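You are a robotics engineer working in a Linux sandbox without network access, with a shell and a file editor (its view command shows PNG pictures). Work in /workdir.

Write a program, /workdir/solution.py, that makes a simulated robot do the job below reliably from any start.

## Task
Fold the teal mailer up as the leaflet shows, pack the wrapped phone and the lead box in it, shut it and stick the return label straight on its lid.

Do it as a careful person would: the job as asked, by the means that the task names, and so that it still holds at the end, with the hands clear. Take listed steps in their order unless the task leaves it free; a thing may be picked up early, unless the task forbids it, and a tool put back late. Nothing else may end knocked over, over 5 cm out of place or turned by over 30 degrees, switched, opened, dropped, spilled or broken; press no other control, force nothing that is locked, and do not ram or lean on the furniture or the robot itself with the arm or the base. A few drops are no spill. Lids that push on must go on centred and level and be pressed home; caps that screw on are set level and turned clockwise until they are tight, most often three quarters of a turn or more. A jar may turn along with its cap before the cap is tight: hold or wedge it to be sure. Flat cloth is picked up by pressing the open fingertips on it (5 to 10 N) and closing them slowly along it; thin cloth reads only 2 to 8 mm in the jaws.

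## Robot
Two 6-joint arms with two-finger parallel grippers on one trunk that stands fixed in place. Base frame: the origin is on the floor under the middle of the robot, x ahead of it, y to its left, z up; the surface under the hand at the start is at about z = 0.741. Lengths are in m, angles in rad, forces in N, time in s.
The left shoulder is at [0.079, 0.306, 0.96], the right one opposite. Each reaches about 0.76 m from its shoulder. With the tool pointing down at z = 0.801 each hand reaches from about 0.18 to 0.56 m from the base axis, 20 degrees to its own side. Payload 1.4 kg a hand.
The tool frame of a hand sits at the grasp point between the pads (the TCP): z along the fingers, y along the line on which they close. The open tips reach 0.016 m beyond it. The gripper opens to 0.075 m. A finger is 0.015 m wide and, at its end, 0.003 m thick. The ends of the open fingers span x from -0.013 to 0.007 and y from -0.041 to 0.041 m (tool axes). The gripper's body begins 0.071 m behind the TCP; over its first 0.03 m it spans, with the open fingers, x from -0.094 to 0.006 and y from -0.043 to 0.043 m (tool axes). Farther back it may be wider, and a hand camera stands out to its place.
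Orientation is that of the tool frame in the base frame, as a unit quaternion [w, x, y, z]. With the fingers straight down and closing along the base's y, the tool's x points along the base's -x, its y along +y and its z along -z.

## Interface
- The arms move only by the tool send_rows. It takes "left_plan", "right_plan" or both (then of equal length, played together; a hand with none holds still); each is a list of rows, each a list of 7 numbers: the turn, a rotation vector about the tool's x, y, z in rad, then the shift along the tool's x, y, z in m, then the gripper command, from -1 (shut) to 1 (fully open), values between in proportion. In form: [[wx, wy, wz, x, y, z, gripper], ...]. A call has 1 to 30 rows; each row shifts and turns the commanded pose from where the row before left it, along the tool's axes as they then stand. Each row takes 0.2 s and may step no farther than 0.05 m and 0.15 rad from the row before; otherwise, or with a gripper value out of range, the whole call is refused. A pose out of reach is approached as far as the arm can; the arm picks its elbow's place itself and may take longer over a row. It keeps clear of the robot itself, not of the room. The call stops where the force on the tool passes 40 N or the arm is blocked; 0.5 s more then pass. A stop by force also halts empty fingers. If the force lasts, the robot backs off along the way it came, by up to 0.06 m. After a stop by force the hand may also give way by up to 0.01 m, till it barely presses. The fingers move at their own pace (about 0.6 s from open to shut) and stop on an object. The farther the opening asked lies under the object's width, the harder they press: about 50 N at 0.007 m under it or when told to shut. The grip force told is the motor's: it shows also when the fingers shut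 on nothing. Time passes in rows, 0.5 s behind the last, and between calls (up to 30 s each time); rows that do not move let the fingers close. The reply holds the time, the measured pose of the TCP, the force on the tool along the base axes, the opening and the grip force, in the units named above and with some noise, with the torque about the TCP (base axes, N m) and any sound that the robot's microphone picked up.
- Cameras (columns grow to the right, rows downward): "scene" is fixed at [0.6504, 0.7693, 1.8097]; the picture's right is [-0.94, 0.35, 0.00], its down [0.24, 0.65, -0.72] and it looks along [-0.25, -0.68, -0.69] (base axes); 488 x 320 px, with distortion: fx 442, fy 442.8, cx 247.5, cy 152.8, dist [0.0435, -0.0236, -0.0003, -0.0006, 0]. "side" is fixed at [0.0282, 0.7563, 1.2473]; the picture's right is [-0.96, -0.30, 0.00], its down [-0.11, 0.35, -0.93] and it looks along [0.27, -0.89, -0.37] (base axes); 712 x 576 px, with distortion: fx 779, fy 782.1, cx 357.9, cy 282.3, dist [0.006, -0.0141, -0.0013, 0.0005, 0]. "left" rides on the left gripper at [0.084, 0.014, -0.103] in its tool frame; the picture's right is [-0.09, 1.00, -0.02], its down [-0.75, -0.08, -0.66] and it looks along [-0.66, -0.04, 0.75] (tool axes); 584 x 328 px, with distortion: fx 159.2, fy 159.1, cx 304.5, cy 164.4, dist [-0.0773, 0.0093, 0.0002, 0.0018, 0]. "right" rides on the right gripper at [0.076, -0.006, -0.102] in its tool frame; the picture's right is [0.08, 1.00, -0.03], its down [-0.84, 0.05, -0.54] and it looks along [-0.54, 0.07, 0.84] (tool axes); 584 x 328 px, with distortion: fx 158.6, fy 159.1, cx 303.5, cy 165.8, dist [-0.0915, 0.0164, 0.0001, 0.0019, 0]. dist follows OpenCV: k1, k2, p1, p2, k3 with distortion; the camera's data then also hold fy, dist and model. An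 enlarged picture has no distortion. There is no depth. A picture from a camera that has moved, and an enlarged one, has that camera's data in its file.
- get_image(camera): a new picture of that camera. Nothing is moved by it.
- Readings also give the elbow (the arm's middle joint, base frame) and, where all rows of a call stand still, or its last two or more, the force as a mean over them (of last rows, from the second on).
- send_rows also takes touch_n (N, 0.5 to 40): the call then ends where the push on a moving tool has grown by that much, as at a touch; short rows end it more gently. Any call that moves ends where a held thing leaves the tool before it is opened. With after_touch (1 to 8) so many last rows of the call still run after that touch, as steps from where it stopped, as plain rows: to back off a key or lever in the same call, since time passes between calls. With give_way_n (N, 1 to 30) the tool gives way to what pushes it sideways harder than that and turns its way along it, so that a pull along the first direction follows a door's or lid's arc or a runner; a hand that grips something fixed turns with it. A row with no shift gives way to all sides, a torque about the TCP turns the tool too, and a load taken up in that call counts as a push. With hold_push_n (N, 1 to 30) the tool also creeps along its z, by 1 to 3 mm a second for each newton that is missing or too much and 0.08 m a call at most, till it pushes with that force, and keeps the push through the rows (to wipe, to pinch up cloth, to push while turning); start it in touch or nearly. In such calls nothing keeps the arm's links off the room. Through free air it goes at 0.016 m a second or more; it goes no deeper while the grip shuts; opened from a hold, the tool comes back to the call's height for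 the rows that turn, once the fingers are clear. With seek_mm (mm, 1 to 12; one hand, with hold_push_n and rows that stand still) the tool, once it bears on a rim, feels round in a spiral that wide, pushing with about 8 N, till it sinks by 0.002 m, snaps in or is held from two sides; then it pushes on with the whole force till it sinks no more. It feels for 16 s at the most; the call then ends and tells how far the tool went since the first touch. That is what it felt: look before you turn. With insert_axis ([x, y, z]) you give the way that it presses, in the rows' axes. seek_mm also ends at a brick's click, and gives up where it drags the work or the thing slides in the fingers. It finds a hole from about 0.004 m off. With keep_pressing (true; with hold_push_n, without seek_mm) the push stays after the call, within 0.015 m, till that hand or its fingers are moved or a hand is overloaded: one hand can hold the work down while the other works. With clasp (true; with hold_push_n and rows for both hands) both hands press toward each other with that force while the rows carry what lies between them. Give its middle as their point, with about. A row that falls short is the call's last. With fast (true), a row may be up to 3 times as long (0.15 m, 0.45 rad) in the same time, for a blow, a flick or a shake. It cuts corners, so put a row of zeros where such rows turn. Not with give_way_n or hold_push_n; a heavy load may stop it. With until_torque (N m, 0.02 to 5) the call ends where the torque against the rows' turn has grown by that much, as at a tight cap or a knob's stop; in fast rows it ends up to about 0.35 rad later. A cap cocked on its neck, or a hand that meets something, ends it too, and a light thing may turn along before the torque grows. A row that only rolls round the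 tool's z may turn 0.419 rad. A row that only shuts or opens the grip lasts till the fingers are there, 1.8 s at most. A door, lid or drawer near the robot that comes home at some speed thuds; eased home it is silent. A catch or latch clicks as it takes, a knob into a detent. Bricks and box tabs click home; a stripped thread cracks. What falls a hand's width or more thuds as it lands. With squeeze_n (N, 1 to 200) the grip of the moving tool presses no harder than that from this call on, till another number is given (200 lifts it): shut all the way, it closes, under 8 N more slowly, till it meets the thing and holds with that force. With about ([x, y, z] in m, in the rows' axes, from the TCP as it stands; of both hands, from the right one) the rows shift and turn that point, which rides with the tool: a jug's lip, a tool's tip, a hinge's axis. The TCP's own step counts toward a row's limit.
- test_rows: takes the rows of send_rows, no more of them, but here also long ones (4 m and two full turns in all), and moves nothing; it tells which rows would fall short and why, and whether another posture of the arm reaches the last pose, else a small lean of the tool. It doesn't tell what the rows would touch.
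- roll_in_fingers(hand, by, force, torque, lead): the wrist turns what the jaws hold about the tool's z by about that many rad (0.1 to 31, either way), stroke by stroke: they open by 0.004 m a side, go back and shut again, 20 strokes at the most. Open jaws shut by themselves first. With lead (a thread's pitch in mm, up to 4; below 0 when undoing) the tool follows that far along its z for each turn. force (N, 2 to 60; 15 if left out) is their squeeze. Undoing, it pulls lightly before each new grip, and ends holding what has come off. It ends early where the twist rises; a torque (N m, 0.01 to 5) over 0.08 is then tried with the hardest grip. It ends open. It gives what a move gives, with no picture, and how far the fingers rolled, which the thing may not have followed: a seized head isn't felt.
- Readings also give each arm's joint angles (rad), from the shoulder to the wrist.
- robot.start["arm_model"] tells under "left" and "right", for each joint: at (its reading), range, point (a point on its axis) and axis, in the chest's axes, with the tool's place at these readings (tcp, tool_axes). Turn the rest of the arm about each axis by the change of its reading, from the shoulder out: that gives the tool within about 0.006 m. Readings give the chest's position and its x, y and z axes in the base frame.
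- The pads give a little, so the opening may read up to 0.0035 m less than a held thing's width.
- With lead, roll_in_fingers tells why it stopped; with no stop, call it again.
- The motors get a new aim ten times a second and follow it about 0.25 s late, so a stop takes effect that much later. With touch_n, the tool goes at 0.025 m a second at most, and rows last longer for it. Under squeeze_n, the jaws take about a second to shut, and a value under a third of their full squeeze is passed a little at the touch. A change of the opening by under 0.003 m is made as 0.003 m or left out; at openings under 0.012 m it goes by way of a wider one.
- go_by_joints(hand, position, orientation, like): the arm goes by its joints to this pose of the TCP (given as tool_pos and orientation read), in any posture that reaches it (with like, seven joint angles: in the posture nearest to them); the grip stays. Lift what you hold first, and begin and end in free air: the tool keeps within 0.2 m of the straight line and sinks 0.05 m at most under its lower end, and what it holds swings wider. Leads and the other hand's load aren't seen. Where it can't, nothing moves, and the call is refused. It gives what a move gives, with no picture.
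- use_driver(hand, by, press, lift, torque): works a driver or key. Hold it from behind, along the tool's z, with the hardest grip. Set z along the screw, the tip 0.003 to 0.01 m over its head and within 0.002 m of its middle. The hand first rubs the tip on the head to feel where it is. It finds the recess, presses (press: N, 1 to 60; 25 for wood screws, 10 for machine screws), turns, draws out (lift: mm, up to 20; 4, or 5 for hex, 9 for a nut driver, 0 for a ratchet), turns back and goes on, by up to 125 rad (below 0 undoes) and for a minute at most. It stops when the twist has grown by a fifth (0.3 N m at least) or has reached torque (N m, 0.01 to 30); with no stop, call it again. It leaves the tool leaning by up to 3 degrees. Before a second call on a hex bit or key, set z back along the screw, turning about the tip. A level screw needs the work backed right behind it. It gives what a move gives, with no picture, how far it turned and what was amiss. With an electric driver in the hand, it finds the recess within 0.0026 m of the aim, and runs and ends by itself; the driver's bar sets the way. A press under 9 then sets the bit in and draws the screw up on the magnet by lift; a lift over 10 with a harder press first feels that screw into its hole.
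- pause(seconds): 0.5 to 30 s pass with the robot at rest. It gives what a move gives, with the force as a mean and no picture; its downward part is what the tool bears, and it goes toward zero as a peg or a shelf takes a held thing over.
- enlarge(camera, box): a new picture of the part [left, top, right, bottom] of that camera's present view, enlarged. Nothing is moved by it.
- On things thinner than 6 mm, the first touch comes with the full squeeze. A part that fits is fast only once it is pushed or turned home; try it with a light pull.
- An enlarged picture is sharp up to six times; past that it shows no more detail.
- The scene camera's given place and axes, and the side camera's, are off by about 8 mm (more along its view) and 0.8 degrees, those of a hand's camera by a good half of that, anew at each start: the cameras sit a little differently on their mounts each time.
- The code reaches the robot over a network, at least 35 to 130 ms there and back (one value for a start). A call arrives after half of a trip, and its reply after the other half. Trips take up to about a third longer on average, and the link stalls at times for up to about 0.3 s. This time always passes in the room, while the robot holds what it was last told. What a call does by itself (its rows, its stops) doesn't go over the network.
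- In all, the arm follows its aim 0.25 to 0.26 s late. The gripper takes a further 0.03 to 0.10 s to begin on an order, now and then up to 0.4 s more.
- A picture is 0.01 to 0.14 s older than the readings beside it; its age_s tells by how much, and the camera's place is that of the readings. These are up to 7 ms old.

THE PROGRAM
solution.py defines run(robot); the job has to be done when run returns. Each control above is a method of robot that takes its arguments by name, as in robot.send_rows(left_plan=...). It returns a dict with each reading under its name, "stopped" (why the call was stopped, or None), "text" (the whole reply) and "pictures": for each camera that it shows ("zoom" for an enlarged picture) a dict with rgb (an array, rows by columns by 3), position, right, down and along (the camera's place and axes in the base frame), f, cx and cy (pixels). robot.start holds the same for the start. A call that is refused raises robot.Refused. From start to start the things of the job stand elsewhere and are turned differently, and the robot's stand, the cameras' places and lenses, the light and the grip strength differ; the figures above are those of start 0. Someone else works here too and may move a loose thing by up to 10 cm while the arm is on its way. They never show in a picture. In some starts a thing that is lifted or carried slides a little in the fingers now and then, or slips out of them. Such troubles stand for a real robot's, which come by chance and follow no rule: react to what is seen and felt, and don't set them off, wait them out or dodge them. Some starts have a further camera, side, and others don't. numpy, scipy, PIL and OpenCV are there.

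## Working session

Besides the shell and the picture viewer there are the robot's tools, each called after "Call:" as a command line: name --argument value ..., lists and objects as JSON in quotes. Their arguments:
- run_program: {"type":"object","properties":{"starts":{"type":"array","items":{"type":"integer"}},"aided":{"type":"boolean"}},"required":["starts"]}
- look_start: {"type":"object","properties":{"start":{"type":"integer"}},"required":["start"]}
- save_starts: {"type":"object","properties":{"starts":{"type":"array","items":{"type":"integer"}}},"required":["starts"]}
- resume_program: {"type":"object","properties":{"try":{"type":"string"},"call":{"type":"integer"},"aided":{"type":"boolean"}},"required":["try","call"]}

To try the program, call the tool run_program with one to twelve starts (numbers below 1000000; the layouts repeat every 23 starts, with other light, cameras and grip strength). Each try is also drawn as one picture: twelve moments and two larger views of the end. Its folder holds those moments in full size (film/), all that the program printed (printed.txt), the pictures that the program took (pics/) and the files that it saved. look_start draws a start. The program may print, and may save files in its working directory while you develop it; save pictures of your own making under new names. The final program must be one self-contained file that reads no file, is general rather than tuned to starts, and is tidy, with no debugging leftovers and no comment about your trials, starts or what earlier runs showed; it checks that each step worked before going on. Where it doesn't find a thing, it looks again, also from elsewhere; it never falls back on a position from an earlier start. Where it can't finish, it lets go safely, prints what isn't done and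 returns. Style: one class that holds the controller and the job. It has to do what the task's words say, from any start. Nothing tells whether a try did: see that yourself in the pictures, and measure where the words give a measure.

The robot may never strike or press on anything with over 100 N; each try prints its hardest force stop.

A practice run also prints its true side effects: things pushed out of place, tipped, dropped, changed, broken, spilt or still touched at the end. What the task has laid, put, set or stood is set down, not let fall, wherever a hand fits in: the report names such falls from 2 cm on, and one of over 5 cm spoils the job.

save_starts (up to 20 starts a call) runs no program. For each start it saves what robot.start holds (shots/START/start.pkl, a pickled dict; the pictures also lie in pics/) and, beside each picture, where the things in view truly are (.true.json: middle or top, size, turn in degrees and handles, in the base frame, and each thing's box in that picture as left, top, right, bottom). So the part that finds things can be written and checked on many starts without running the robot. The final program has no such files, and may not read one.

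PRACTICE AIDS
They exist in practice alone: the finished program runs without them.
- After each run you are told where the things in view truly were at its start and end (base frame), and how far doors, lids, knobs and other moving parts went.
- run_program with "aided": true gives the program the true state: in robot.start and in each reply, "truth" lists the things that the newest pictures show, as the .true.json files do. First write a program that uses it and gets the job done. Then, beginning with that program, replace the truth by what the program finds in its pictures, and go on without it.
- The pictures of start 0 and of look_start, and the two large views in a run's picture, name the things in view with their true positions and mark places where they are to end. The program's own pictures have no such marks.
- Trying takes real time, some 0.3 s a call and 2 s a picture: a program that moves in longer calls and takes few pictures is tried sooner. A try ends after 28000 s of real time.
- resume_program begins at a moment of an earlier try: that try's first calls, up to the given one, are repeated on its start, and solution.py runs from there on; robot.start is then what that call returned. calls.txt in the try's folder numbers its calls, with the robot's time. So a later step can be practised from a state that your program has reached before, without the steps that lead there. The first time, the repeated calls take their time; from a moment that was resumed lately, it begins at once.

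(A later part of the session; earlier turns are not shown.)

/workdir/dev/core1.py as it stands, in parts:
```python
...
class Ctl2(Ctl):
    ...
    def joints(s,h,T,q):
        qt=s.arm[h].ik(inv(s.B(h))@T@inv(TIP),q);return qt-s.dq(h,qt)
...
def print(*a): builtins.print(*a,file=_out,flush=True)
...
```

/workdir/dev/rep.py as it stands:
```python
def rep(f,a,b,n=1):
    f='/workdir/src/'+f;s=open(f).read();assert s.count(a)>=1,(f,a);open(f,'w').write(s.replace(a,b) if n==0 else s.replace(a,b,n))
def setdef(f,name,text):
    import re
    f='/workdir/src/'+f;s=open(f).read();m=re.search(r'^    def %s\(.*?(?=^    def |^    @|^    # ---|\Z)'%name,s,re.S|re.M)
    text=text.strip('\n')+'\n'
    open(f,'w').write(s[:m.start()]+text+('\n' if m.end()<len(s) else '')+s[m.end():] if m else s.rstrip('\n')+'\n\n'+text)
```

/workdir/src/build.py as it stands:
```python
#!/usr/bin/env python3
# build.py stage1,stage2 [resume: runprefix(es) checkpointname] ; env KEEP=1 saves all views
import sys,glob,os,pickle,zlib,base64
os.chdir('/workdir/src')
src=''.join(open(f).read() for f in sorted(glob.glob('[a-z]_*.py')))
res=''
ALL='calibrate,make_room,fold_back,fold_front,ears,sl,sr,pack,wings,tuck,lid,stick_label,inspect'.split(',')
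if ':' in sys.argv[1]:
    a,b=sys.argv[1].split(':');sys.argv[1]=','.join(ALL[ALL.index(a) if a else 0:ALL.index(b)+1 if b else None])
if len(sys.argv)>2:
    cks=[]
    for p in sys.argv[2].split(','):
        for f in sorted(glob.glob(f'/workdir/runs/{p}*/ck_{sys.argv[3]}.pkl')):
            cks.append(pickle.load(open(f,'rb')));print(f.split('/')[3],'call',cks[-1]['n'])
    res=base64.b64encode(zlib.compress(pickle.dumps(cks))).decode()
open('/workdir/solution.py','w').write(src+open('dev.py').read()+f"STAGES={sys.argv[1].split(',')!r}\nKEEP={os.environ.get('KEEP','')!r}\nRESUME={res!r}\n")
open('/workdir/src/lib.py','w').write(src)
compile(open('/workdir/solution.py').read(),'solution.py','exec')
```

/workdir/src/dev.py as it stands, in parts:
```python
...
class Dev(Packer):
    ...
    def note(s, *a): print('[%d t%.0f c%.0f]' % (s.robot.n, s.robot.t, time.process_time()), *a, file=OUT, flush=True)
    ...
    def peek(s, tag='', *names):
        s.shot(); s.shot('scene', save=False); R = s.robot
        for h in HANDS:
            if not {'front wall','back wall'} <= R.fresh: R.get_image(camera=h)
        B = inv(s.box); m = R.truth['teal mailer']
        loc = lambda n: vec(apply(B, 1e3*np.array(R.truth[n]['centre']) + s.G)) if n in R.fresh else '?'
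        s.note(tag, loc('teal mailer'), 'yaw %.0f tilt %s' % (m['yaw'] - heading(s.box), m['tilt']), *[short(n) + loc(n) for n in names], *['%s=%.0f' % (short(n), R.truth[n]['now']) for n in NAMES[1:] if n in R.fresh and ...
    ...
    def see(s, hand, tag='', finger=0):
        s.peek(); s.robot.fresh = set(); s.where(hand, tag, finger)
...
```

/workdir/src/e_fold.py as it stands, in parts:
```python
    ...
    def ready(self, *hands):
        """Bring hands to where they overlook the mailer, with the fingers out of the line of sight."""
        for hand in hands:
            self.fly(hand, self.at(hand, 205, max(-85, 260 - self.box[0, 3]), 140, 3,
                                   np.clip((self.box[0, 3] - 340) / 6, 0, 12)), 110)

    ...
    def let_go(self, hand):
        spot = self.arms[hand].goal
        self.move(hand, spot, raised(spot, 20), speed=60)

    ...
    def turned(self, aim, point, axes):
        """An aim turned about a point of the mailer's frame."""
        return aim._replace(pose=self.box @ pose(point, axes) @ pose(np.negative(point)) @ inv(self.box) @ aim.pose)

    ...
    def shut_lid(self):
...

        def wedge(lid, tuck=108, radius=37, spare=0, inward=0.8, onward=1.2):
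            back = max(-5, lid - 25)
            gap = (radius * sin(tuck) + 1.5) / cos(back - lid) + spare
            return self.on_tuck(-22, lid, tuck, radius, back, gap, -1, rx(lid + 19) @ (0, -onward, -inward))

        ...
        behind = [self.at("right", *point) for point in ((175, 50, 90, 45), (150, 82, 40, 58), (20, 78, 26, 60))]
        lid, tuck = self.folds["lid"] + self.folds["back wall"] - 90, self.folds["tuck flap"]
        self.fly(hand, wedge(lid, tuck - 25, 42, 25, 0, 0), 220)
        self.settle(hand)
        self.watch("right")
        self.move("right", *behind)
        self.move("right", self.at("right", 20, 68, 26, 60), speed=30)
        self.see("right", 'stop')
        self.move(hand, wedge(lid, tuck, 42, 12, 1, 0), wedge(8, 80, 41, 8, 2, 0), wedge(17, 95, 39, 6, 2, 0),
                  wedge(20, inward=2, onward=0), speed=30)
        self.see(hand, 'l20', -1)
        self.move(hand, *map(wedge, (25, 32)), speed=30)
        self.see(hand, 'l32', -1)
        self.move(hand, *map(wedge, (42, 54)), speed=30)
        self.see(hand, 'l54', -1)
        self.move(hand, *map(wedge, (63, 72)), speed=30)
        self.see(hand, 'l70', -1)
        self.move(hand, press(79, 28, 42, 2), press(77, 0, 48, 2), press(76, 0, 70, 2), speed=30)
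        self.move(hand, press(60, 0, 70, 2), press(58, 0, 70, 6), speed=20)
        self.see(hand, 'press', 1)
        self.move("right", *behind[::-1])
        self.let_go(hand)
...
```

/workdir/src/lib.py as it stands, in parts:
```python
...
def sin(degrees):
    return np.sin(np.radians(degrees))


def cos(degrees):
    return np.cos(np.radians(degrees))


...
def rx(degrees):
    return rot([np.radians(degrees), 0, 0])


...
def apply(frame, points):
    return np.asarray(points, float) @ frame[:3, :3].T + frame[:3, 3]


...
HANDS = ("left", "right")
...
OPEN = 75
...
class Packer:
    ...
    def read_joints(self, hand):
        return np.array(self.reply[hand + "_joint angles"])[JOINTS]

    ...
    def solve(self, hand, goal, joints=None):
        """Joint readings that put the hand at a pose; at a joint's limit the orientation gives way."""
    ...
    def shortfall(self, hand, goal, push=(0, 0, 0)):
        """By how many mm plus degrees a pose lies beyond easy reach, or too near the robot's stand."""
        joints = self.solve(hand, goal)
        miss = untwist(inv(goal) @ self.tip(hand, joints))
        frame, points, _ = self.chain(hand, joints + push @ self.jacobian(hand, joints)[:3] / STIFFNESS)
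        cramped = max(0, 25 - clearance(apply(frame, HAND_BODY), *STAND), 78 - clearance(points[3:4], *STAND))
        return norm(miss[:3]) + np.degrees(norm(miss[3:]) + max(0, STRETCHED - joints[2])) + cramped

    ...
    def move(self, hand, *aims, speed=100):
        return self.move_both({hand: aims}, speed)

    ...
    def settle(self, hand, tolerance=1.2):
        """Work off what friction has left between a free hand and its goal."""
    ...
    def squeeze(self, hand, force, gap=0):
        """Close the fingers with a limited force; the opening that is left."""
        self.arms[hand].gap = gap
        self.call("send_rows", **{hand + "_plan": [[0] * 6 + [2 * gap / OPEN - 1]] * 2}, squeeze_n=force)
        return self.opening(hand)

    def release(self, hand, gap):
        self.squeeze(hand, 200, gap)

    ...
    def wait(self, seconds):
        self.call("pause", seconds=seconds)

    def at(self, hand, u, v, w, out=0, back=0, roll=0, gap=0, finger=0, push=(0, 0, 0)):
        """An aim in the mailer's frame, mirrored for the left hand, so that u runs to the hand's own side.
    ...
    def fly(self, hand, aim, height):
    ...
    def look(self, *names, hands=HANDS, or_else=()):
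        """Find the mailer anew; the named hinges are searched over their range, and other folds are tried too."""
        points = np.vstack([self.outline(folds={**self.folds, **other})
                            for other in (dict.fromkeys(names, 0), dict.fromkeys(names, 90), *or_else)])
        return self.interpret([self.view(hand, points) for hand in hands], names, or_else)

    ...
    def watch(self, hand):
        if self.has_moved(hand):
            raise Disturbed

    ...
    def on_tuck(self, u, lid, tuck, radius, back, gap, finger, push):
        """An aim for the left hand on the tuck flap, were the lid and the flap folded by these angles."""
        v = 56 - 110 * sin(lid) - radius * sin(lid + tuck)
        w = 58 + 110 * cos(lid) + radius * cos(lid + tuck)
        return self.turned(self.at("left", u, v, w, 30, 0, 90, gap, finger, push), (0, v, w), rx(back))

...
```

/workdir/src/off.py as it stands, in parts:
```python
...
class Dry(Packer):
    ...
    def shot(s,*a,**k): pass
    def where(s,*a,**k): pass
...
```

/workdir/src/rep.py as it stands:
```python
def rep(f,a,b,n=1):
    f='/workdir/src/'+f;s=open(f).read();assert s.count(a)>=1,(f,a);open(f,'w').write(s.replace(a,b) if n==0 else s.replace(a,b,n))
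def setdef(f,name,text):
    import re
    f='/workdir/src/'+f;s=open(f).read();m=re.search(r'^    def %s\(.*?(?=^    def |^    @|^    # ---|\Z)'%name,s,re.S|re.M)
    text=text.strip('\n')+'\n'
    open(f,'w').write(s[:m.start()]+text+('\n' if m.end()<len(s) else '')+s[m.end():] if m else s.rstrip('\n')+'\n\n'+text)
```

```bash
cd /workdir/src; python3 - <<'E'
from rep import *
rep('e_fold.py','''back = max(-5, lid - 25)''','''back = max(-8, lid - 23)''')
rep('e_fold.py','''wedge(lid, tuck, 42, 12, 1, 0), wedge(8, 80, 41, 8, 2, 0), wedge(17, 95, 39, 6, 2, 0),
                  wedge(20, inward=2, onward=0), speed=30)
        self.see(hand, 'l20', -1)
        self.move(hand, *map(wedge, (25, 32)), speed=30)
        self.see(hand, 'l32', -1)
''','''wedge(lid, tuck, 42, 12, 1, 0), wedge(2, 80, 41, 8, 2.5, 0), wedge(5, 98, 39, 6, 2, 0), speed=30)
        self.see(hand, 'l5', -1)
        self.move(hand, wedge(14, 104, 37, 6, 2, 0.3), wedge(15, inward=1.5, onward=0.3), wedge(22), speed=30)
        self.see(hand, 'l22', -1)
        self.folds.update({"lid": 22, "tuck flap": 115})
        self.look("lid", "tuck flap")
        self.move(hand, wedge(32), speed=30)
''')
rep('e_fold.py','inward=0.8, onward=1.2','inward=0.8, onward=1')
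E
./build.py tuck:lid 096_start6,096_start18 wings
```

```text
096_start6 call 569
096_start18 call 622
```

Call:
resume_program --try "096_start6" --call 569 --aided true

```text
start 6: the program ran to its end; ended at 985 s after 61 calls; force stops 0; side effects: none; picture: runs/104_start6/film.png
truly, at the start (base frame, m): teal mailer middle [0.282, -0.002, 0.741], turned -67.0 degrees; wrapped phone middle [0.457, 0.21, 0.749], turned -155.0 degrees; teal mailer inside top [0.285, -0.001, 0.742], turned -67.0 degrees; lead box middle [0.293, 0.234, 0.75], turned -77.0 degrees; return label middle [0.497, -0.329, 0.815], turned -93.0 degrees; teal mailer right wall top middle [0.34, -0.142, 0.741], turned to -0.0 degrees (shut 90.0, open 0.0); teal mailer right outer wall middle [0.328, -0.113, 0.741], turned to -0.0 degrees (shut 90.0, open 0.0); teal mailer right inner wall middle [0.352, -0.17, 0.741], turned to -0.0 degrees (shut 90.0, open 0.0); teal mailer right front ear middle [0.249, -0.139, 0.741], turned to -0.0 degrees (shut 90.0, open 0.0); teal mailer left back ear middle [0.315, 0.134, 0.741], turned to 0.0 degrees (shut 90.0, open 0.0); teal mailer right back ear middle [0.402, -0.074, 0.741], turned to -0.0 degrees (shut 90.0, open 0.0); teal mailer left wall top middle [0.223, 0.137, 0.741], turned to 0.0 degrees (shut 90.0, open 0.0); teal mailer left outer wall middle [0.235, 0.108, 0.741], turned to 0.0 degrees (shut 90.0, open 0.0); teal mailer left inner wall middle [0.211, 0.166, 0.741], turned to 0.0 degrees (shut 90.0, open 0.0); teal mailer left lid wing middle [0.398, 0.16, 0.741], turned to -0.0 degrees (shut 90.0, open 0.0); teal mailer front wall middle [0.204, -0.035, 0.741], turned to 0.0 degrees (shut 90.0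, open 0.0)
truly, at the end (base frame, m): teal mailer middle [0.441, 0.094, 0.74], turned -91.0 degrees; wrapped phone middle [0.441, 0.101, 0.75], turned -90.0 degrees; lead box middle [0.439, 0.096, 0.769], turned 90.0 degrees; return label middle [0.497, -0.329, 0.815], turned -93.0 degrees; teal mailer left wall top middle [0.442, 0.183, 0.799], turned to 89.8 degrees (shut 90.0, open 0.0); teal mailer right wall top middle [0.44, 0.005, 0.799], turned to 88.4 degrees (shut 90.0, open 0.0); teal mailer right front ear middle [0.408, 0.006, 0.768], turned to 89.5 degrees (shut 90.0, open 0.0); teal mailer left outer wall middle [0.442, 0.185, 0.77], turned to 89.6 degrees (shut 90.0, open 0.0); teal mailer right outer wall middle [0.44, 0.003, 0.77], turned to 89.6 degrees (shut 90.0, open 0.0); teal mailer left lid wing middle [0.442, 0.177, 0.775], turned to 89.4 degrees (shut 90.0, open 0.0); teal mailer left inner wall middle [0.442, 0.18, 0.77], turned to 90.2 degrees (shut 90.0, open 0.0); teal mailer right lid wing middle [0.439, 0.011, 0.775], turned to 90.3 degrees (shut 90.0, open 0.0); teal mailer right inner wall middle [0.44, 0.008, 0.77], turned to 91.7 degrees (shut 90.0, open 0.0); teal mailer front wall middle [0.385, 0.095, 0.769], turned to 89.4 degrees (shut 90.0, open 0.0); teal mailer tuck flap middle [0.387, 0.095, 0.768], turned to 88.1 degrees (shut 90.0, open 0.0); teal mailer lid middle [0.441, 0.094, 0.796], turned to 91.5 degrees (shut 90.0, open 0.0)
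truly, parts that move: teal mailer right wall top turns from 90 (shut) to 0 (open) degrees: -0 at the start, -0 to 88.4 on the way, 88.4 at the end; teal mailer right outer wall turns from 90 (shut) to 0 (open) degrees: -0 at the start, -0 to 89.6 on the way, 89.6 at the end; teal mailer right inner wall turns from 90 (shut) to 0 (open) degrees: -0 at the start, -0 to 91.8 on the way, 91.7 at the end; teal mailer right front ear turns from 90 (shut) to 0 (open) degrees: -0 at the start, -0 to 89.5 on the way, 89.5 at the end; teal mailer left back ear turns from 90 (shut) to 0 (open) degrees: 0 at the start, 0 to 89.5 on the way, 89.5 at the end; teal mailer right back ear turns from 90 (shut) to 0 (open) degrees: -0 at the start, -0 to 89.5 on the way, 89.5 at the end; teal mailer left wall top turns from 90 (shut) to 0 (open) degrees: 0 at the start, 0 to 89.9 on the way, 89.8 at the end; teal mailer left outer wall turns from 90 (shut) to 0 (open) degrees: 0 at the start, 0 to 89.6 on the way, 89.6 at the end
```

Call:
resume_program --try "096_start18" --call 622 --aided true

```text
start 18: the program ran to its end; ended at 1077 s after 61 calls; force stops 0; side effects: none; picture: runs/105_start18/film.png
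truly, at the start (base frame, m): teal mailer middle [0.338, -0.105, 0.734], turned -84.0 degrees; wrapped phone middle [0.634, 0.13, 0.741], turned 22.0 degrees; teal mailer inside top [0.342, -0.104, 0.735], turned -84.0 degrees; lead box middle [0.483, 0.156, 0.743], turned -136.0 degrees; return label middle [0.488, -0.373, 0.808], turned -86.0 degrees; teal mailer right outer wall middle [0.351, -0.224, 0.734], turned to -0.0 degrees (shut 90.0, open 0.0); teal mailer right wall top middle [0.354, -0.255, 0.734], turned to 0.0 degrees (shut 90.0, open 0.0); teal mailer right front ear middle [0.267, -0.226, 0.734], turned to -0.0 degrees (shut 90.0, open 0.0); teal mailer right inner wall middle [0.358, -0.286, 0.734], turned to 0.0 degrees (shut 90.0, open 0.0); teal mailer right back ear middle [0.433, -0.208, 0.734], turned to 0.0 degrees (shut 90.0, open 0.0); teal mailer front wall middle [0.254, -0.114, 0.734], turned to 0.0 degrees (shut 90.0, open 0.0); teal mailer back wall middle [0.422, -0.095, 0.734], turned to -0.0 degrees (shut 90.0, open 0.0); teal mailer right lid wing middle [0.519, -0.189, 0.734], turned to 0.0 degrees (shut 90.0, open 0.0); teal mailer lid middle [0.506, -0.086, 0.734], turned to -0.0 degrees (shut 90.0, open 0.0); label feeder middle [0.526, -0.37, 0.77], turned -86.0 degrees; teal mailer left outer wall middle [0.324, 0.015, 0.734], turned to -0.0 degrees (shut 90.0, open 0.0)
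truly, at the end (base frame, m): teal mailer middle [0.439, 0.079, 0.734], turned -79.0 degrees; wrapped phone middle [0.442, 0.079, 0.743], turned -86.0 degrees; lead box middle [0.435, 0.082, 0.762], turned 102.0 degrees; return label middle [0.488, -0.373, 0.808], turned -86.0 degrees; teal mailer left wall top middle [0.422, 0.167, 0.792], turned to 87.7 degrees (shut 90.0, open 0.0); teal mailer right wall top middle [0.456, -0.008, 0.792], turned to 88.8 degrees (shut 90.0, open 0.0); teal mailer right front ear middle [0.424, -0.014, 0.761], turned to 89.5 degrees (shut 90.0, open 0.0); teal mailer left front ear middle [0.391, 0.161, 0.761], turned to 89.5 degrees (shut 90.0, open 0.0); teal mailer left outer wall middle [0.422, 0.169, 0.763], turned to 89.6 degrees (shut 90.0, open 0.0); teal mailer left inner wall middle [0.422, 0.164, 0.763], turned to 92.3 degrees (shut 90.0, open 0.0); teal mailer left lid wing middle [0.423, 0.16, 0.768], turned to 91.5 degrees (shut 90.0, open 0.0); teal mailer right outer wall middle [0.456, -0.01, 0.763], turned to 89.6 degrees (shut 90.0, open 0.0); teal mailer right inner wall middle [0.455, -0.005, 0.763], turned to 91.2 degrees (shut 90.0, open 0.0); teal mailer right lid wing middle [0.454, 0.001, 0.768], turned to 96.0 degrees (shut 90.0, open 0.0); teal mailer right back ear middle [0.486, -0.002, 0.761], turned to 89.5 degrees (shut 90.0, open 0.0); teal mailer front wall middle [0.383, 0.069, 0.762], turned to 89.3 degrees (shut 90.0, open 0.0)
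truly, parts that move: teal mailer right outer wall turns from 90 (shut) to 0 (open) degrees: -0 at the start, -0 to 89.6 on the way, 89.6 at the end; teal mailer right wall top turns from 90 (shut) to 0 (open) degrees: 0 at the start, 0 to 88.8 on the way, 88.8 at the end; teal mailer right front ear turns from 90 (shut) to 0 (open) degrees: -0 at the start, -0 to 89.5 on the way, 89.5 at the end; teal mailer right inner wall turns from 90 (shut) to 0 (open) degrees: 0 at the start, 0 to 91.3 on the way, 91.2 at the end; teal mailer right back ear turns from 90 (shut) to 0 (open) degrees: 0 at the start, 0 to 89.5 on the way, 89.5 at the end; teal mailer front wall turns from 90 (shut) to 0 (open) degrees: 0 at the start, 0 to 89.7 on the way, 89.3 at the end; teal mailer back wall turns from 90 (shut) to 0 (open) degrees: -0 at the start, -0 to 91.3 on the way, 90.9 at the end; teal mailer right lid wing turns from 90 (shut) to 0 (open) degrees: 0 at the start, 0 to 96.7 on the way, 96 at the end
```

```bash
cd /workdir; dev/S 104_start6 "" lid | tail -n +4; dev/S 105_start18 tuck lid
```

```text
[579]  (3,-1,0) yaw -0 fw=89 bw=88 l=-9 tf=98
[579] 100 l (12.2,59.6,163.2) miss (-3,2,-2) F (-0,-1,11) gap 1.4 
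[585] look 581 0.67 [445.  88.] -90.6 fw=88(89) bw=90 l=2 tf=55(55)
[593] look 297 0.69 [445.  88.] -90.4 fw=88(89) bw=90(90)
[593] watch 1
[597]  (1,-1,-1) yaw -0 fw=89 bw=90
[597] stop r (21.9,65.4,16.1) miss (2,-3,-10) F (-2,6,-2) gap 0.0 
[600]  (1,-1,-1) yaw -0 fw=89 bw=91 l=22 tf=93
[600] l5 l (-35.7,2.9,160.9) miss (-14,-5,2) F (-2,0,4) gap 48.2 
[603]  (-4,-6,-1) yaw -0 fw=89 bw=91 l=21 tf=119
[603] l22 l (-23.3,-17.2,132.1) miss (-1,-4,-5) F (-1,3,2) gap 39.6 
[605] look 130 0.50 [441.  93.] -90.7 fw=88(89) bw=90(91) l=25(21) tf=123(119)
[609]  (0,-3,-1) yaw -0 fw=89 bw=91 l=51
[609] l54 l (-25.8,-43.8,88.7) miss (-4,1,1) F (-1,3,1) gap 40.0 
[612]  (0,-3,-1) yaw -0 fw=90 bw=91 l=69
[612] l70 l (-24.9,-49.8,56.9) miss (-3,-1,2) F (0,-1,4) gap 39.6 
[616]  (0,-3,-1) yaw -0 fw=89 bw=91 l=92 tf=88
[616] press l (-19.8,-12.4,59.7) miss (2,3,1) F (2,-1,12) gap 69.8 
[627] free (0,-3,-1) yaw -0 fw=89
[629] look 540 0.61 [440.  94.] -90.9 fw=88(89) bw=90 l=92(92)
# 105_start18
[645] look 331 0.77 [431.  80.] -81.8 fw=88 bw=90(89)
[645] watch 1
[649]  (2,-3,0) yaw -1 fw=89 bw=89
[649] stop r (20.5,72.4,32.2) miss (0,4,6) F (-1,2,-1) gap 0.0 
[652]  (2,-3,0) yaw -1 fw=89 bw=90 tf=115
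[652] l5 l (-22.4,5.8,153.3) miss (-0,-3,-6) F (-2,4,2) gap 47.2 
[656]  (2,-2,0) yaw -1 fw=89 bw=91 l=21 tf=115
[656] l22 l (-21.8,-17.7,136.9) miss (0,-5,0) F (-2,3,3) gap 38.9 
[658] look 67 0.36 [435.  85.] -85.7 err [5. 7.] -3.7 fw=88(89) bw=90(91) l=23(21) tf=108(115)
[662]  (3,2,0) yaw 7 fw=89 bw=91 l=54 tf=114
[662] l54 l (-25.0,-43.8,88.2) miss (-3,-0,0) F (-1,2,-0) gap 38.2 
[665]  (3,2,0) yaw 7 fw=90 bw=91 l=70 tf=114
[665] l70 l (-25.2,-46.6,59.0) miss (-3,1,4) F (0,-1,4) gap 38.2 
[669]  (2,2,0) yaw 7 fw=89 bw=91 l=91 tf=88
[669] press l (-18.0,-14.2,59.2) miss (4,1,1) F (2,-0,11) gap 69.5 
[680] free (3,2,0) yaw 7 fw=89
[682] look 429 0.52 [440.  86.] -78.9 fw=88(89) bw=90 l=93
```

```bash
cd /workdir/src; cp e_fold.py /tmp/e_fold.keep; python3 - <<'E'
from rep import *
rep('e_fold.py','''        self.move(hand, wedge(lid, tuck, 42, 12, 1, 0), wedge(2, 80, 41, 8, 2.5, 0), wedge(5, 98, 39, 6, 2, 0), speed=30)
''','''        for k, a in enumerate([wedge(lid, tuck - 12, 42, 18, 0.5, 0), wedge(lid, tuck, 42, 12, 1, 0), wedge(2, 63, 42, 11, 1.5, 0), wedge(2, 72, 41, 9, 2, 0), wedge(2, 80, 41, 8, 2.5, 0), wedge(3, 89, 40, 7, 2.2, 0), wedge(5, 98, 39, 6, 2, 0)]):
            self.move(hand, a, speed=30);self.shot(half=55, p=apply(self.box, (22, 30, 175)));self.where(hand, 'k%d' % k, -1);self.note(self.arms[hand].joints.round(2).tolist(), (1e3 * (self.read_joints(hand) - self.arms[hand].joints)).round(), (1e3 * (self.arms[hand].sent - self.arms[hand].joints)).round())
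        raise Unfinished
''')
E
./build.py tuck:lid 096_start6,096_start18 wings; cp /tmp/e_fold.keep e_fold.py
```

```text
096_start6 call 569
096_start18 call 622
```

Call:
resume_program --try "096_start6" --call 569 --aided true

```text
start 6: the program ran to its end; ended at 956 s after 43 calls; force stops 0; side effects: mailer flap is still touched; picture: runs/106_start6/film.png
truly, at the start (base frame, m): teal mailer middle [0.282, -0.002, 0.741], turned -67.0 degrees; wrapped phone middle [0.457, 0.21, 0.749], turned -155.0 degrees; teal mailer inside top [0.285, -0.001, 0.742], turned -67.0 degrees; lead box middle [0.293, 0.234, 0.75], turned -77.0 degrees; return label middle [0.497, -0.329, 0.815], turned -93.0 degrees; teal mailer right wall top middle [0.34, -0.142, 0.741], turned to -0.0 degrees (shut 90.0, open 0.0); teal mailer right outer wall middle [0.328, -0.113, 0.741], turned to -0.0 degrees (shut 90.0, open 0.0); teal mailer right inner wall middle [0.352, -0.17, 0.741], turned to -0.0 degrees (shut 90.0, open 0.0); teal mailer right front ear middle [0.249, -0.139, 0.741], turned to -0.0 degrees (shut 90.0, open 0.0); teal mailer left back ear middle [0.315, 0.134, 0.741], turned to 0.0 degrees (shut 90.0, open 0.0); teal mailer right back ear middle [0.402, -0.074, 0.741], turned to -0.0 degrees (shut 90.0, open 0.0); teal mailer left wall top middle [0.223, 0.137, 0.741], turned to 0.0 degrees (shut 90.0, open 0.0); teal mailer left outer wall middle [0.235, 0.108, 0.741], turned to 0.0 degrees (shut 90.0, open 0.0); teal mailer left inner wall middle [0.211, 0.166, 0.741], turned to 0.0 degrees (shut 90.0, open 0.0); teal mailer left lid wing middle [0.398, 0.16, 0.741], turned to -0.0 degrees (shut 90.0, open 0.0); teal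 mailer front wall middle [0.204, -0.035, 0.741], turned to 0.0 degrees (shut 90.0, open 0.0)
truly, at the end (base frame, m): teal mailer middle [0.455, 0.088, 0.74], turned -91.0 degrees; wrapped phone middle [0.451, 0.096, 0.75], turned -90.0 degrees; teal mailer inside top [0.459, 0.088, 0.741], turned -91.0 degrees; lead box middle [0.449, 0.091, 0.769], turned 90.0 degrees; return label middle [0.497, -0.329, 0.815], turned -93.0 degrees; teal mailer back wall middle [0.51, 0.088, 0.77], turned to 91.2 degrees (shut 90.0, open 0.0); teal mailer tuck flap middle [0.443, 0.088, 0.895], turned to 78.7 degrees (shut 90.0, open 0.0); teal mailer lid middle [0.489, 0.088, 0.849], turned to 20.9 degrees (shut 90.0, open 0.0); teal mailer right inner wall middle [0.454, 0.002, 0.77], turned to 91.7 degrees (shut 90.0, open 0.0); teal mailer right outer wall middle [0.454, -0.003, 0.77], turned to 89.6 degrees (shut 90.0, open 0.0); teal mailer right lid wing middle [0.467, 0.006, 0.843], turned to 90.3 degrees (shut 90.0, open 0.0); teal mailer right wall top middle [0.454, -0.001, 0.799], turned to 88.4 degrees (shut 90.0, open 0.0); teal mailer right front ear middle [0.422, 0.0, 0.768], turned to 89.5 degrees (shut 90.0, open 0.0); teal mailer front wall middle [0.398, 0.089, 0.769], turned to 89.4 degrees (shut 90.0, open 0.0); teal mailer left back ear middle [0.486, 0.176, 0.767], turned to 89.5 degrees (shut 90.0, open 0.0); teal mailer left lid wing middle [0.469, 0.171, 0.843], turned to 89.4 degrees (shut 90.0, open 0.0)
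truly, parts that move: teal mailer right wall top turns from 90 (shut) to 0 (open) degrees: -0 at the start, -0 to 88.4 on the way, 88.4 at the end; teal mailer right outer wall turns from 90 (shut) to 0 (open) degrees: -0 at the start, -0 to 89.6 on the way, 89.6 at the end; teal mailer right inner wall turns from 90 (shut) to 0 (open) degrees: -0 at the start, -0 to 91.8 on the way, 91.7 at the end; teal mailer right front ear turns from 90 (shut) to 0 (open) degrees: -0 at the start, -0 to 89.5 on the way, 89.5 at the end; teal mailer left back ear turns from 90 (shut) to 0 (open) degrees: 0 at the start, 0 to 89.5 on the way, 89.5 at the end; teal mailer right back ear turns from 90 (shut) to 0 (open) degrees: -0 at the start, -0 to -0 on the way, -0 at the end; teal mailer left wall top turns from 90 (shut) to 0 (open) degrees: 0 at the start, 0 to 89.9 on the way, 89.9 at the end; teal mailer left outer wall turns from 90 (shut) to 0 (open) degrees: 0 at the start, 0 to 89.6 on the way, 89.6 at the end
```

```bash
cd /workdir; dev/S 106_start6 tuck lid . 400| sed -E 's/ (fw|bw|[lr][fb]e|[lr][oi]w|[lr]wt|[lr]W)=[0-9]+//g'; dev/L 0 4 380
```

```text
# 106_start6
[593] look 300 0.70 [453.  88.] -90.4(89)(91)
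[593] watch 0
[597]  (1,-0,-1) yaw -0
[597] stop r (22.0,65.8,16.0) miss (2,-2,-10) F (-1,7,-2) gap 0.0 
[599] k0 l (-38.6,37.5,188.2) miss (-7,14,-9) rot 24 F (2,-2,-1) gap 46.1 tf=52
[599] [0.4, 1.05, 0.38, 1.49, 1.21, -0.67] [  1.  36. -36.   8.   1.  -7.] [  6.  22.  14. -15.  17.  12.]
[601] k1 l (-39.7,34.5,183.8) miss (-7,16,-7) rot 28 F (2,-4,0) gap 46.1 l=4 tf=55
[601] [0.42, 1.06, 0.38, 1.49, 1.24, -0.61] [ -1.  25. -27.   8.   7.  -3.] [  6.  24.  15. -19.  20.  11.]
[603] k2 l (-40.8,30.7,179.9) miss (-8,13,-5) rot 27 F (2,-3,2) gap 49.0 l=6 tf=70
[603] [0.42, 1.07, 0.38, 1.49, 1.23, -0.62] [  2.  12. -11.   6.   5.  -2.] [  3.  27.  16. -23.  -3. -16.]
[605] k3 l (-39.0,14.6,172.3) miss (-17,1,-6) F (-3,2,3) gap 49.0 l=15 tf=72
[605] [0.36, 0.98, 0.6, 1.49, 1.02, -1.12] [ 16.  25. -19. -29. -32.  12.] [ -3.   7.  17. -29.   4. -17.]
[607] k4 l (-39.3,12.8,172.2) miss (-17,1,-0) F (-2,-5,3) gap 49.0 l=16 tf=74
[607] [0.36, 0.99, 0.61, 1.49, 1.02, -1.13] [ 13.  16. -15. -25. -48.   1.] [-10.  32.  18. -34.   6. -19.]
[609] k5 l (-38.9,9.0,168.4) miss (-17,-1,3) F (-2,-1,6) gap 49.0 l=18 tf=78
[609] [0.36, 1.0, 0.61, 1.49, 1.02, -1.14] [ 14.   6.  -7. -22. -58.   6.] [ -6.  30.  17. -33.   4. -18.]
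[611] k6 l (-37.4,5.9,165.9) miss (-16,-3,7) F (-1,0,6) gap 46.4 l=21 tf=79
[611] [0.37, 1.01, 0.63, 1.49, 1.02, -1.14] [ 11.   1. -14.  -6. -61.   8.] [  5.  29.  16. -33.   2. -18.]
[611] FAILED Unfinished() [('lid', 1839), ('insist', 1766), ('shut_lid', 1596)]
# 106_start6
```

View /workdir/view/a.png

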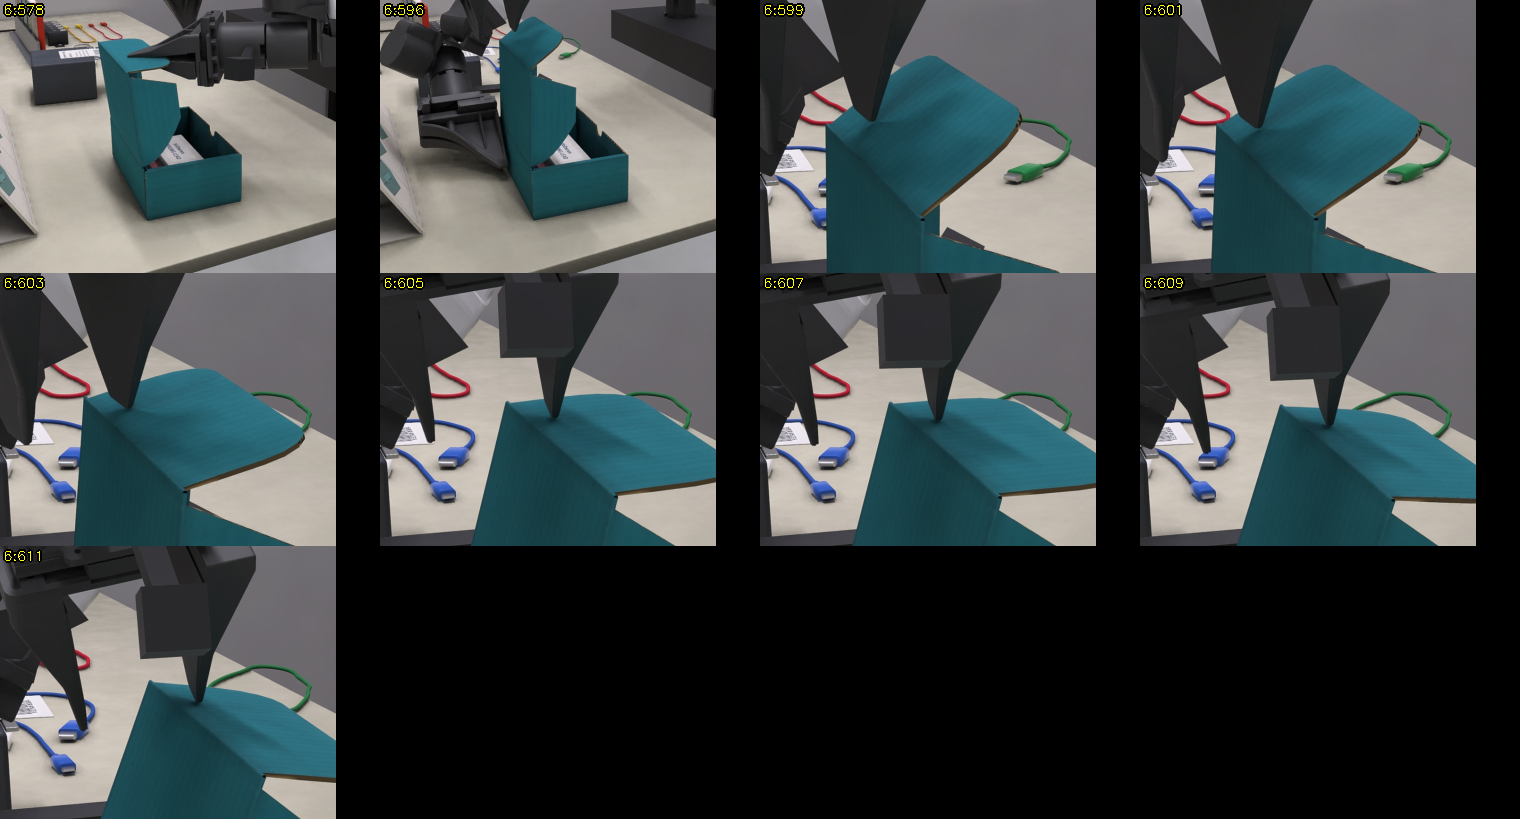

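```bash
cd /workdir; dev/T <<'E'
for X,Y,yaw in [(400,90,-90),(428,70,-90),(428,108,-90),(445,88,-90),(445,70,-82),(445,110,-98),(463,90,-90)]:
    j=dry('096_start6','wings',X,Y,yaw);print(X,Y,yaw)
    for u in (-22,):
      for lid,t,r in [(2,29,42),(2,54,42),(10,80,41),(19,97,39),(27,108,37)]:
        R=[]
        for back in (-8,-4,0,5,10,15):
            a=j.on_tuck(u,lid,t,r,back,46,-1,(0,0,0));q=j.solve('left',a.pose);R.append('%d:%.0f(%.2f,%.2f)'%(back,j.shortfall('left',a.pose),q[2],q[3]))
        print('   ',lid,t,*R)
E
```

```text
400 90 -90
    2 29 -8:1(0.80,1.49) -4:0(0.93,1.39) 0:0(1.07,1.26) 5:0(1.23,1.12) 10:0(1.36,0.99) 15:0(1.49,0.86)
    2 54 -8:0(0.97,1.40) -4:0(1.10,1.28) 0:0(1.22,1.17) 5:0(1.36,1.03) 10:0(1.48,0.91) 15:0(1.60,0.79)
    10 80 -8:0(1.24,1.21) -4:0(1.35,1.11) 0:0(1.44,1.01) 5:0(1.56,0.89) 10:0(1.67,0.77) 15:0(1.78,0.66)
    19 97 -8:0(1.38,1.10) -4:0(1.47,1.00) 0:0(1.57,0.91) 5:0(1.68,0.79) 10:0(1.78,0.67) 15:0(1.88,0.56)
    27 108 -8:0(1.45,1.03) -4:0(1.54,0.94) 0:0(1.63,0.84) 5:0(1.74,0.72) 10:0(1.84,0.61) 15:0(1.94,0.49)
428 70 -90
    2 29 -8:5(0.60,1.49) -4:2(0.60,1.49) 0:0(0.72,1.40) 5:0(0.95,1.22) 10:0(1.14,1.06) 15:0(1.29,0.92)
    2 54 -8:2(0.66,1.49) -4:0(0.76,1.41) 0:0(0.94,1.27) 5:0(1.12,1.11) 10:0(1.28,0.97) 15:0(1.41,0.84)
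    10 80 -8:0(0.96,1.32) -4:0(1.10,1.20) 0:0(1.22,1.09) 5:0(1.36,0.95) 10:0(1.49,0.82) 15:0(1.60,0.70)
    19 97 -8:0(1.13,1.19) -4:0(1.25,1.08) 0:0(1.36,0.97) 5:0(1.49,0.85) 10:0(1.60,0.72) 15:0(1.71,0.60)
    27 108 -8:0(1.22,1.12) -4:0(1.33,1.01) 0:0(1.43,0.91) 5:0(1.55,0.78) 10:0(1.67,0.66) 15:0(1.77,0.53)
428 108 -90
    2 29 -8:4(0.72,1.49) -4:1(0.72,1.49) 0:0(0.86,1.38) 5:0(1.06,1.21) 10:0(1.23,1.06) 15:0(1.38,0.92)
    2 54 -8:1(0.78,1.49) -4:0(0.90,1.40) 0:0(1.05,1.26) 5:0(1.22,1.12) 10:0(1.36,0.98) 15:0(1.49,0.84)
    10 80 -8:0(1.07,1.32) -4:0(1.19,1.21) 0:0(1.31,1.09) 5:0(1.44,0.96) 10:0(1.56,0.83) 15:0(1.68,0.71)
    19 97 -8:0(1.23,1.20) -4:0(1.34,1.09) 0:0(1.44,0.99) 5:0(1.56,0.86) 10:0(1.68,0.73) 15:0(1.79,0.61)
    27 108 -8:0(1.31,1.13) -4:0(1.41,1.02) 0:0(1.51,0.92) 5:0(1.63,0.79) 10:0(1.74,0.67) 15:0(1.85,0.54)
445 88 -90
    2 29 -8:7(0.57,1.49) -4:4(0.57,1.49) 0:0(0.57,1.49) 5:0(0.85,1.29) 10:0(1.06,1.11) 15:0(1.23,0.96)
    2 54 -8:4(0.64,1.49) -4:1(0.64,1.49) 0:0(0.83,1.34) 5:0(1.04,1.17) 10:0(1.21,1.02) 15:0(1.36,0.87)
    10 80 -8:0(0.84,1.40) -4:0(1.01,1.27) 0:0(1.14,1.14) 5:0(1.30,1.00) 10:0(1.43,0.86) 15:0(1.56,0.73)
    19 97 -8:0(1.04,1.26) -4:0(1.17,1.14) 0:0(1.29,1.03) 5:0(1.43,0.89) 10:0(1.55,0.76) 15:0(1.67,0.63)
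    27 108 -8:0(1.14,1.18) -4:0(1.26,1.07) 0:0(1.37,0.96) 5:0(1.50,0.82) 10:0(1.62,0.70) 15:0(1.73,0.57)
445 70 -82
    2 29 -8:8(0.48,1.49) -4:5(0.48,1.49) 0:0(0.66,1.37) 5:0(0.90,1.18) 10:0(1.08,1.03) 15:0(1.24,0.89)
    2 54 -8:1(0.55,1.49) -4:0(0.72,1.37) 0:0(0.90,1.23) 5:0(1.08,1.08) 10:0(1.23,0.94) 15:0(1.36,0.81)
    10 80 -8:0(0.92,1.27) -4:0(1.06,1.15) 0:0(1.18,1.04) 5:0(1.31,0.91) 10:0(1.43,0.79) 15:0(1.55,0.68)
    19 97 -8:0(1.10,1.14) -4:0(1.21,1.03) 0:0(1.32,0.93) 5:0(1.44,0.81) 10:0(1.55,0.69) 15:0(1.66,0.58)
    27 108 -8:0(1.19,1.06) -4:0(1.29,0.96) 0:0(1.39,0.86) 5:0(1.51,0.74) 10:0(1.61,0.63) 15:0(1.71,0.51)
445 110 -98
    2 29 -8:10(0.66,1.49) -4:6(0.67,1.49) 0:3(0.67,1.49) 5:0(0.79,1.40) 10:0(1.02,1.21) 15:0(1.21,1.05)
    2 54 -8:7(0.73,1.49) -4:3(0.74,1.49) 0:0(0.76,1.47) 5:0(1.00,1.28) 10:0(1.19,1.12) 15:0(1.35,0.96)
    10 80 -8:1(0.84,1.49) -4:0(0.96,1.39) 0:0(1.11,1.26) 5:0(1.27,1.11) 10:0(1.42,0.96) 15:0(1.56,0.82)
    19 97 -8:0(0.99,1.39) -4:0(1.14,1.26) 0:0(1.27,1.14) 5:0(1.41,1.00) 10:0(1.55,0.86) 15:0(1.67,0.72)
    27 108 -8:0(1.09,1.31) -4:0(1.23,1.19) 0:0(1.35,1.07) 5:0(1.49,0.93) 10:0(1.62,0.79) 15:0(1.74,0.65)
463 90 -90
    2 29 -8:14(0.47,1.49) -4:11(0.47,1.49) 0:7(0.48,1.49) 5:0(0.61,1.40) 10:0(0.90,1.18) 15:0(1.10,1.01)
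    2 54 -8:7(0.54,1.49) -4:3(0.55,1.49) 0:0(0.58,1.47) 5:0(0.88,1.25) 10:0(1.08,1.08) 15:0(1.25,0.92)
    10 80 -8:1(0.65,1.49) -4:0(0.83,1.35) 0:0(1.00,1.21) 5:0(1.18,1.06) 10:0(1.33,0.91) 15:0(1.47,0.77)
    19 97 -8:0(0.87,1.35) -4:0(1.03,1.21) 0:0(1.17,1.09) 5:0(1.32,0.94) 10:0(1.46,0.80) 15:0(1.58,0.67)
    27 108 -8:0(0.98,1.26) -4:0(1.13,1.13) 0:0(1.25,1.01) 5:0(1.40,0.87) 10:0(1.53,0.74) 15:0(1.65,0.60)
```

```bash
cd /workdir/src; python3 - <<'E'
from rep import *
setdef('e_fold.py','shut_lid','''
    def shut_lid(self):
        """Pinch the tuck flap toward the lid, swing both down, let the flap go inside the front wall and press it home.

        The right fingers lie behind the back wall meanwhile, so that the mailer cannot slide out of the pinch.
        """
        hand = "left"

        def wedge(lid, tuck=108, radius=37, slant=27, spare=0, inward=0.8, onward=1):
            back = min(lid - slant, 45)
            gap = min(OPEN, (radius * sin(tuck) + 1.5) / cos(back - lid) + spare)
            return self.on_tuck(-22, lid, tuck, radius, back, gap, -1, rx(lid + 19) @ (0, -onward, -inward))

        def press(w, back, gap, force):
            return self.turned(self.at(hand, -22, -15, w, 30, 0, 90, gap, 1, (0, 0, -force)), (0, -15, w), rx(back))

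        behind = [self.at("right", *point) for point in ((175, 50, 90, 45), (150, 82, 40, 58), (20, 78, 26, 60))]
        lid, tuck = self.folds["lid"] + self.folds["back wall"] - 90, self.folds["tuck flap"]
        lids = np.linspace(lid, np.clip(lid, 23, 45), 4)
        self.fly(hand, wedge(lid, tuck - 20, 43, -10, 25, 0, 0), 220)
        self.settle(hand)
        self.watch("right")
        self.move("right", *behind)
        self.move("right", self.at("right", 20, 68, 26, 60), speed=30)
        self.move(hand, wedge(lid, tuck, 42, -8, 16, 1, 0), wedge(lids[1], 80, 41, 6, 8, 2.2, 0),
                  wedge(lids[2], 97, 39, 18, 6, 2, 0), wedge(lids[3], inward=1.8, onward=0.2), speed=30)
        self.see(hand, 'seat', -1)
        self.move(hand, *map(wedge, np.linspace(lids[3], 72, 7)[1:]), speed=30)
        self.see(hand, 'l72', -1)
        self.move(hand, press(79, 28, 42, 2), press(77, 0, 48, 2), press(76, 0, 70, 2), speed=30)
        self.move(hand, press(60, 0, 70, 2), press(58, 0, 70, 6), speed=20)
        self.see(hand, 'press', 1)
        self.move("right", *behind[::-1])
        self.let_go(hand)
        self.ready(*HANDS)
        self.wait(3)
        self.folds.update({"lid": 91, "tuck flap": 88})
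        self.peek('free')
        self.look("lid", or_else=[{"lid": lid, "tuck flap": tuck} for lid, tuck in product((35, 55), (45, 75))])
        if self.folds["lid"] < 70:
            self.look("lid", "tuck flap")
''')
setdef('x_exp.py','botch','''
    def botch(self):
        def p(l, f=2): return self.at('left', 0, 58 - 85 * sin(l), 60 + 85 * cos(l), 30, max(-10, l / 2 - 20), 90, 0, push=(0, 0, -f))
        def pinch(lid, tuck, gap=0, radius=25, push=(0, 0, -3)): return self.on_tuck(15, lid, tuck, radius, lid + tuck, gap, 0, push)
        t = self.folds['tuck flap']
        self.fly('left', pinch(2, t, 30, 75, (0, 0, 0)), 220); self.move('left', pinch(2, t, 30, 25, (0, 0, 0)), pinch(2, t, 13, 25, (0, 0, 0))); self.squeeze('left', 20)
        self.move('left', pinch(2, t), pinch(20, 45), pinch(48, 35), speed=30); self.move('left', pinch(28, 45), speed=30); self.release('left', 30); self.move('left', pinch(28, 45, 30, 70, (0, 0, 0)))
        self.fly('left', p(15, 0), 220); self.move('left', *map(p, (30, 45, 60, 75, 90)), p(90, 5), speed=30); self.move('left', p(70, 0), p(40, 0)); self.fly('left', self.at('left', 150, -60, 170), 170)
        self.ready(*HANDS); self.folds.update({"lid": 55, "tuck flap": 45}); self.look("lid", "tuck flap")
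''')
E
./build.py tuck,lid 096_start6,096_start18 wings
```

```text
096_start6 call 569
096_start18 call 622
```

Call:
resume_program --try "096_start6" --call 569 --aided true

```text
start 6: the program ran to its end; ended at 980 s after 50 calls; force stops 0; side effects: none; picture: runs/107_start6/film.png
truly, at the start (base frame, m): teal mailer middle [0.282, -0.002, 0.741], turned -67.0 degrees; wrapped phone middle [0.457, 0.21, 0.749], turned -155.0 degrees; teal mailer inside top [0.285, -0.001, 0.742], turned -67.0 degrees; lead box middle [0.293, 0.234, 0.75], turned -77.0 degrees; return label middle [0.497, -0.329, 0.815], turned -93.0 degrees; teal mailer right wall top middle [0.34, -0.142, 0.741], turned to -0.0 degrees (shut 90.0, open 0.0); teal mailer right outer wall middle [0.328, -0.113, 0.741], turned to -0.0 degrees (shut 90.0, open 0.0); teal mailer right inner wall middle [0.352, -0.17, 0.741], turned to -0.0 degrees (shut 90.0, open 0.0); teal mailer right front ear middle [0.249, -0.139, 0.741], turned to -0.0 degrees (shut 90.0, open 0.0); teal mailer left back ear middle [0.315, 0.134, 0.741], turned to 0.0 degrees (shut 90.0, open 0.0); teal mailer right back ear middle [0.402, -0.074, 0.741], turned to -0.0 degrees (shut 90.0, open 0.0); teal mailer left wall top middle [0.223, 0.137, 0.741], turned to 0.0 degrees (shut 90.0, open 0.0); teal mailer left outer wall middle [0.235, 0.108, 0.741], turned to 0.0 degrees (shut 90.0, open 0.0); teal mailer left inner wall middle [0.211, 0.166, 0.741], turned to 0.0 degrees (shut 90.0, open 0.0); teal mailer left lid wing middle [0.398, 0.16, 0.741], turned to -0.0 degrees (shut 90.0, open 0.0); teal mailer front wall middle [0.204, -0.035, 0.741], turned to 0.0 degrees (shut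 90.0, open 0.0)
truly, at the end (base frame, m): teal mailer middle [0.438, 0.086, 0.74], turned -94.0 degrees; wrapped phone middle [0.438, 0.093, 0.75], turned -94.0 degrees; lead box middle [0.436, 0.089, 0.769], turned 86.0 degrees; return label middle [0.497, -0.329, 0.815], turned -93.0 degrees; teal mailer right wall top middle [0.431, -0.002, 0.799], turned to 88.4 degrees (shut 90.0, open 0.0); teal mailer left wall top middle [0.445, 0.175, 0.799], turned to 89.8 degrees (shut 90.0, open 0.0); teal mailer right front ear middle [0.4, 0.0, 0.768], turned to 89.5 degrees (shut 90.0, open 0.0); teal mailer right outer wall middle [0.431, -0.005, 0.77], turned to 89.6 degrees (shut 90.0, open 0.0); teal mailer right lid wing middle [0.431, 0.004, 0.775], turned to 90.3 degrees (shut 90.0, open 0.0); teal mailer right inner wall middle [0.432, 0.0, 0.77], turned to 91.7 degrees (shut 90.0, open 0.0); teal mailer left outer wall middle [0.445, 0.177, 0.77], turned to 89.6 degrees (shut 90.0, open 0.0); teal mailer left lid wing middle [0.444, 0.169, 0.775], turned to 89.4 degrees (shut 90.0, open 0.0); teal mailer left inner wall middle [0.444, 0.172, 0.77], turned to 90.2 degrees (shut 90.0, open 0.0); teal mailer lid middle [0.438, 0.086, 0.796], turned to 91.3 degrees (shut 90.0, open 0.0); teal mailer front wall middle [0.382, 0.09, 0.769], turned to 89.3 degrees (shut 90.0, open 0.0); teal mailer tuck flap middle [0.384, 0.09, 0.768], turned to 88.2 degrees (shut 90.0, open 0.0)
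truly, parts that move: teal mailer right wall top turns from 90 (shut) to 0 (open) degrees: -0 at the start, -0 to 88.4 on the way, 88.4 at the end; teal mailer right outer wall turns from 90 (shut) to 0 (open) degrees: -0 at the start, -0 to 89.6 on the way, 89.6 at the end; teal mailer right inner wall turns from 90 (shut) to 0 (open) degrees: -0 at the start, -0 to 91.8 on the way, 91.7 at the end; teal mailer right front ear turns from 90 (shut) to 0 (open) degrees: -0 at the start, -0 to 89.5 on the way, 89.5 at the end; teal mailer left back ear turns from 90 (shut) to 0 (open) degrees: 0 at the start, 0 to 89.5 on the way, 89.5 at the end; teal mailer right back ear turns from 90 (shut) to 0 (open) degrees: -0 at the start, -0 to 89.5 on the way, 89.5 at the end; teal mailer left wall top turns from 90 (shut) to 0 (open) degrees: 0 at the start, 0 to 89.9 on the way, 89.8 at the end; teal mailer left outer wall turns from 90 (shut) to 0 (open) degrees: 0 at the start, 0 to 89.6 on the way, 89.6 at the end
```

```bash
cd /workdir; dev/S 107_start6 tuck lid; src/build.py tuck,botch,lid 096_start6,096_start18 wings
```

```text
# 107_start6
[593] look 303 0.70 [446.  88.] -90.2 fw=88(89) bw=90(90)
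[593] watch 0
[598]  (1,-1,-1) yaw -1 fw=89 bw=91 l=13 tf=121
[598] seat l (-23.1,-3.8,137.9) miss (-1,11,4) F (1,-0,4) gap 41.0 
[601]  (3,-11,-1) yaw -4 fw=89 bw=91 l=67 tf=131
[601] l72 l (-22.3,-46.1,56.2) miss (-0,2,1) F (1,0,3) gap 41.0 
[605]  (3,-10,-1) yaw -4 fw=89 bw=91 l=91 tf=89
[605] press l (-20.9,-10.7,60.1) miss (1,4,1) F (1,-2,9) gap 69.8 
[616] free (3,-10,-1) yaw -4 fw=89
[618] look 580 0.65 [437.  86.] -94.3 fw=88(89) bw=90 l=92(91)
096_start6 call 569
096_start18 call 622
```

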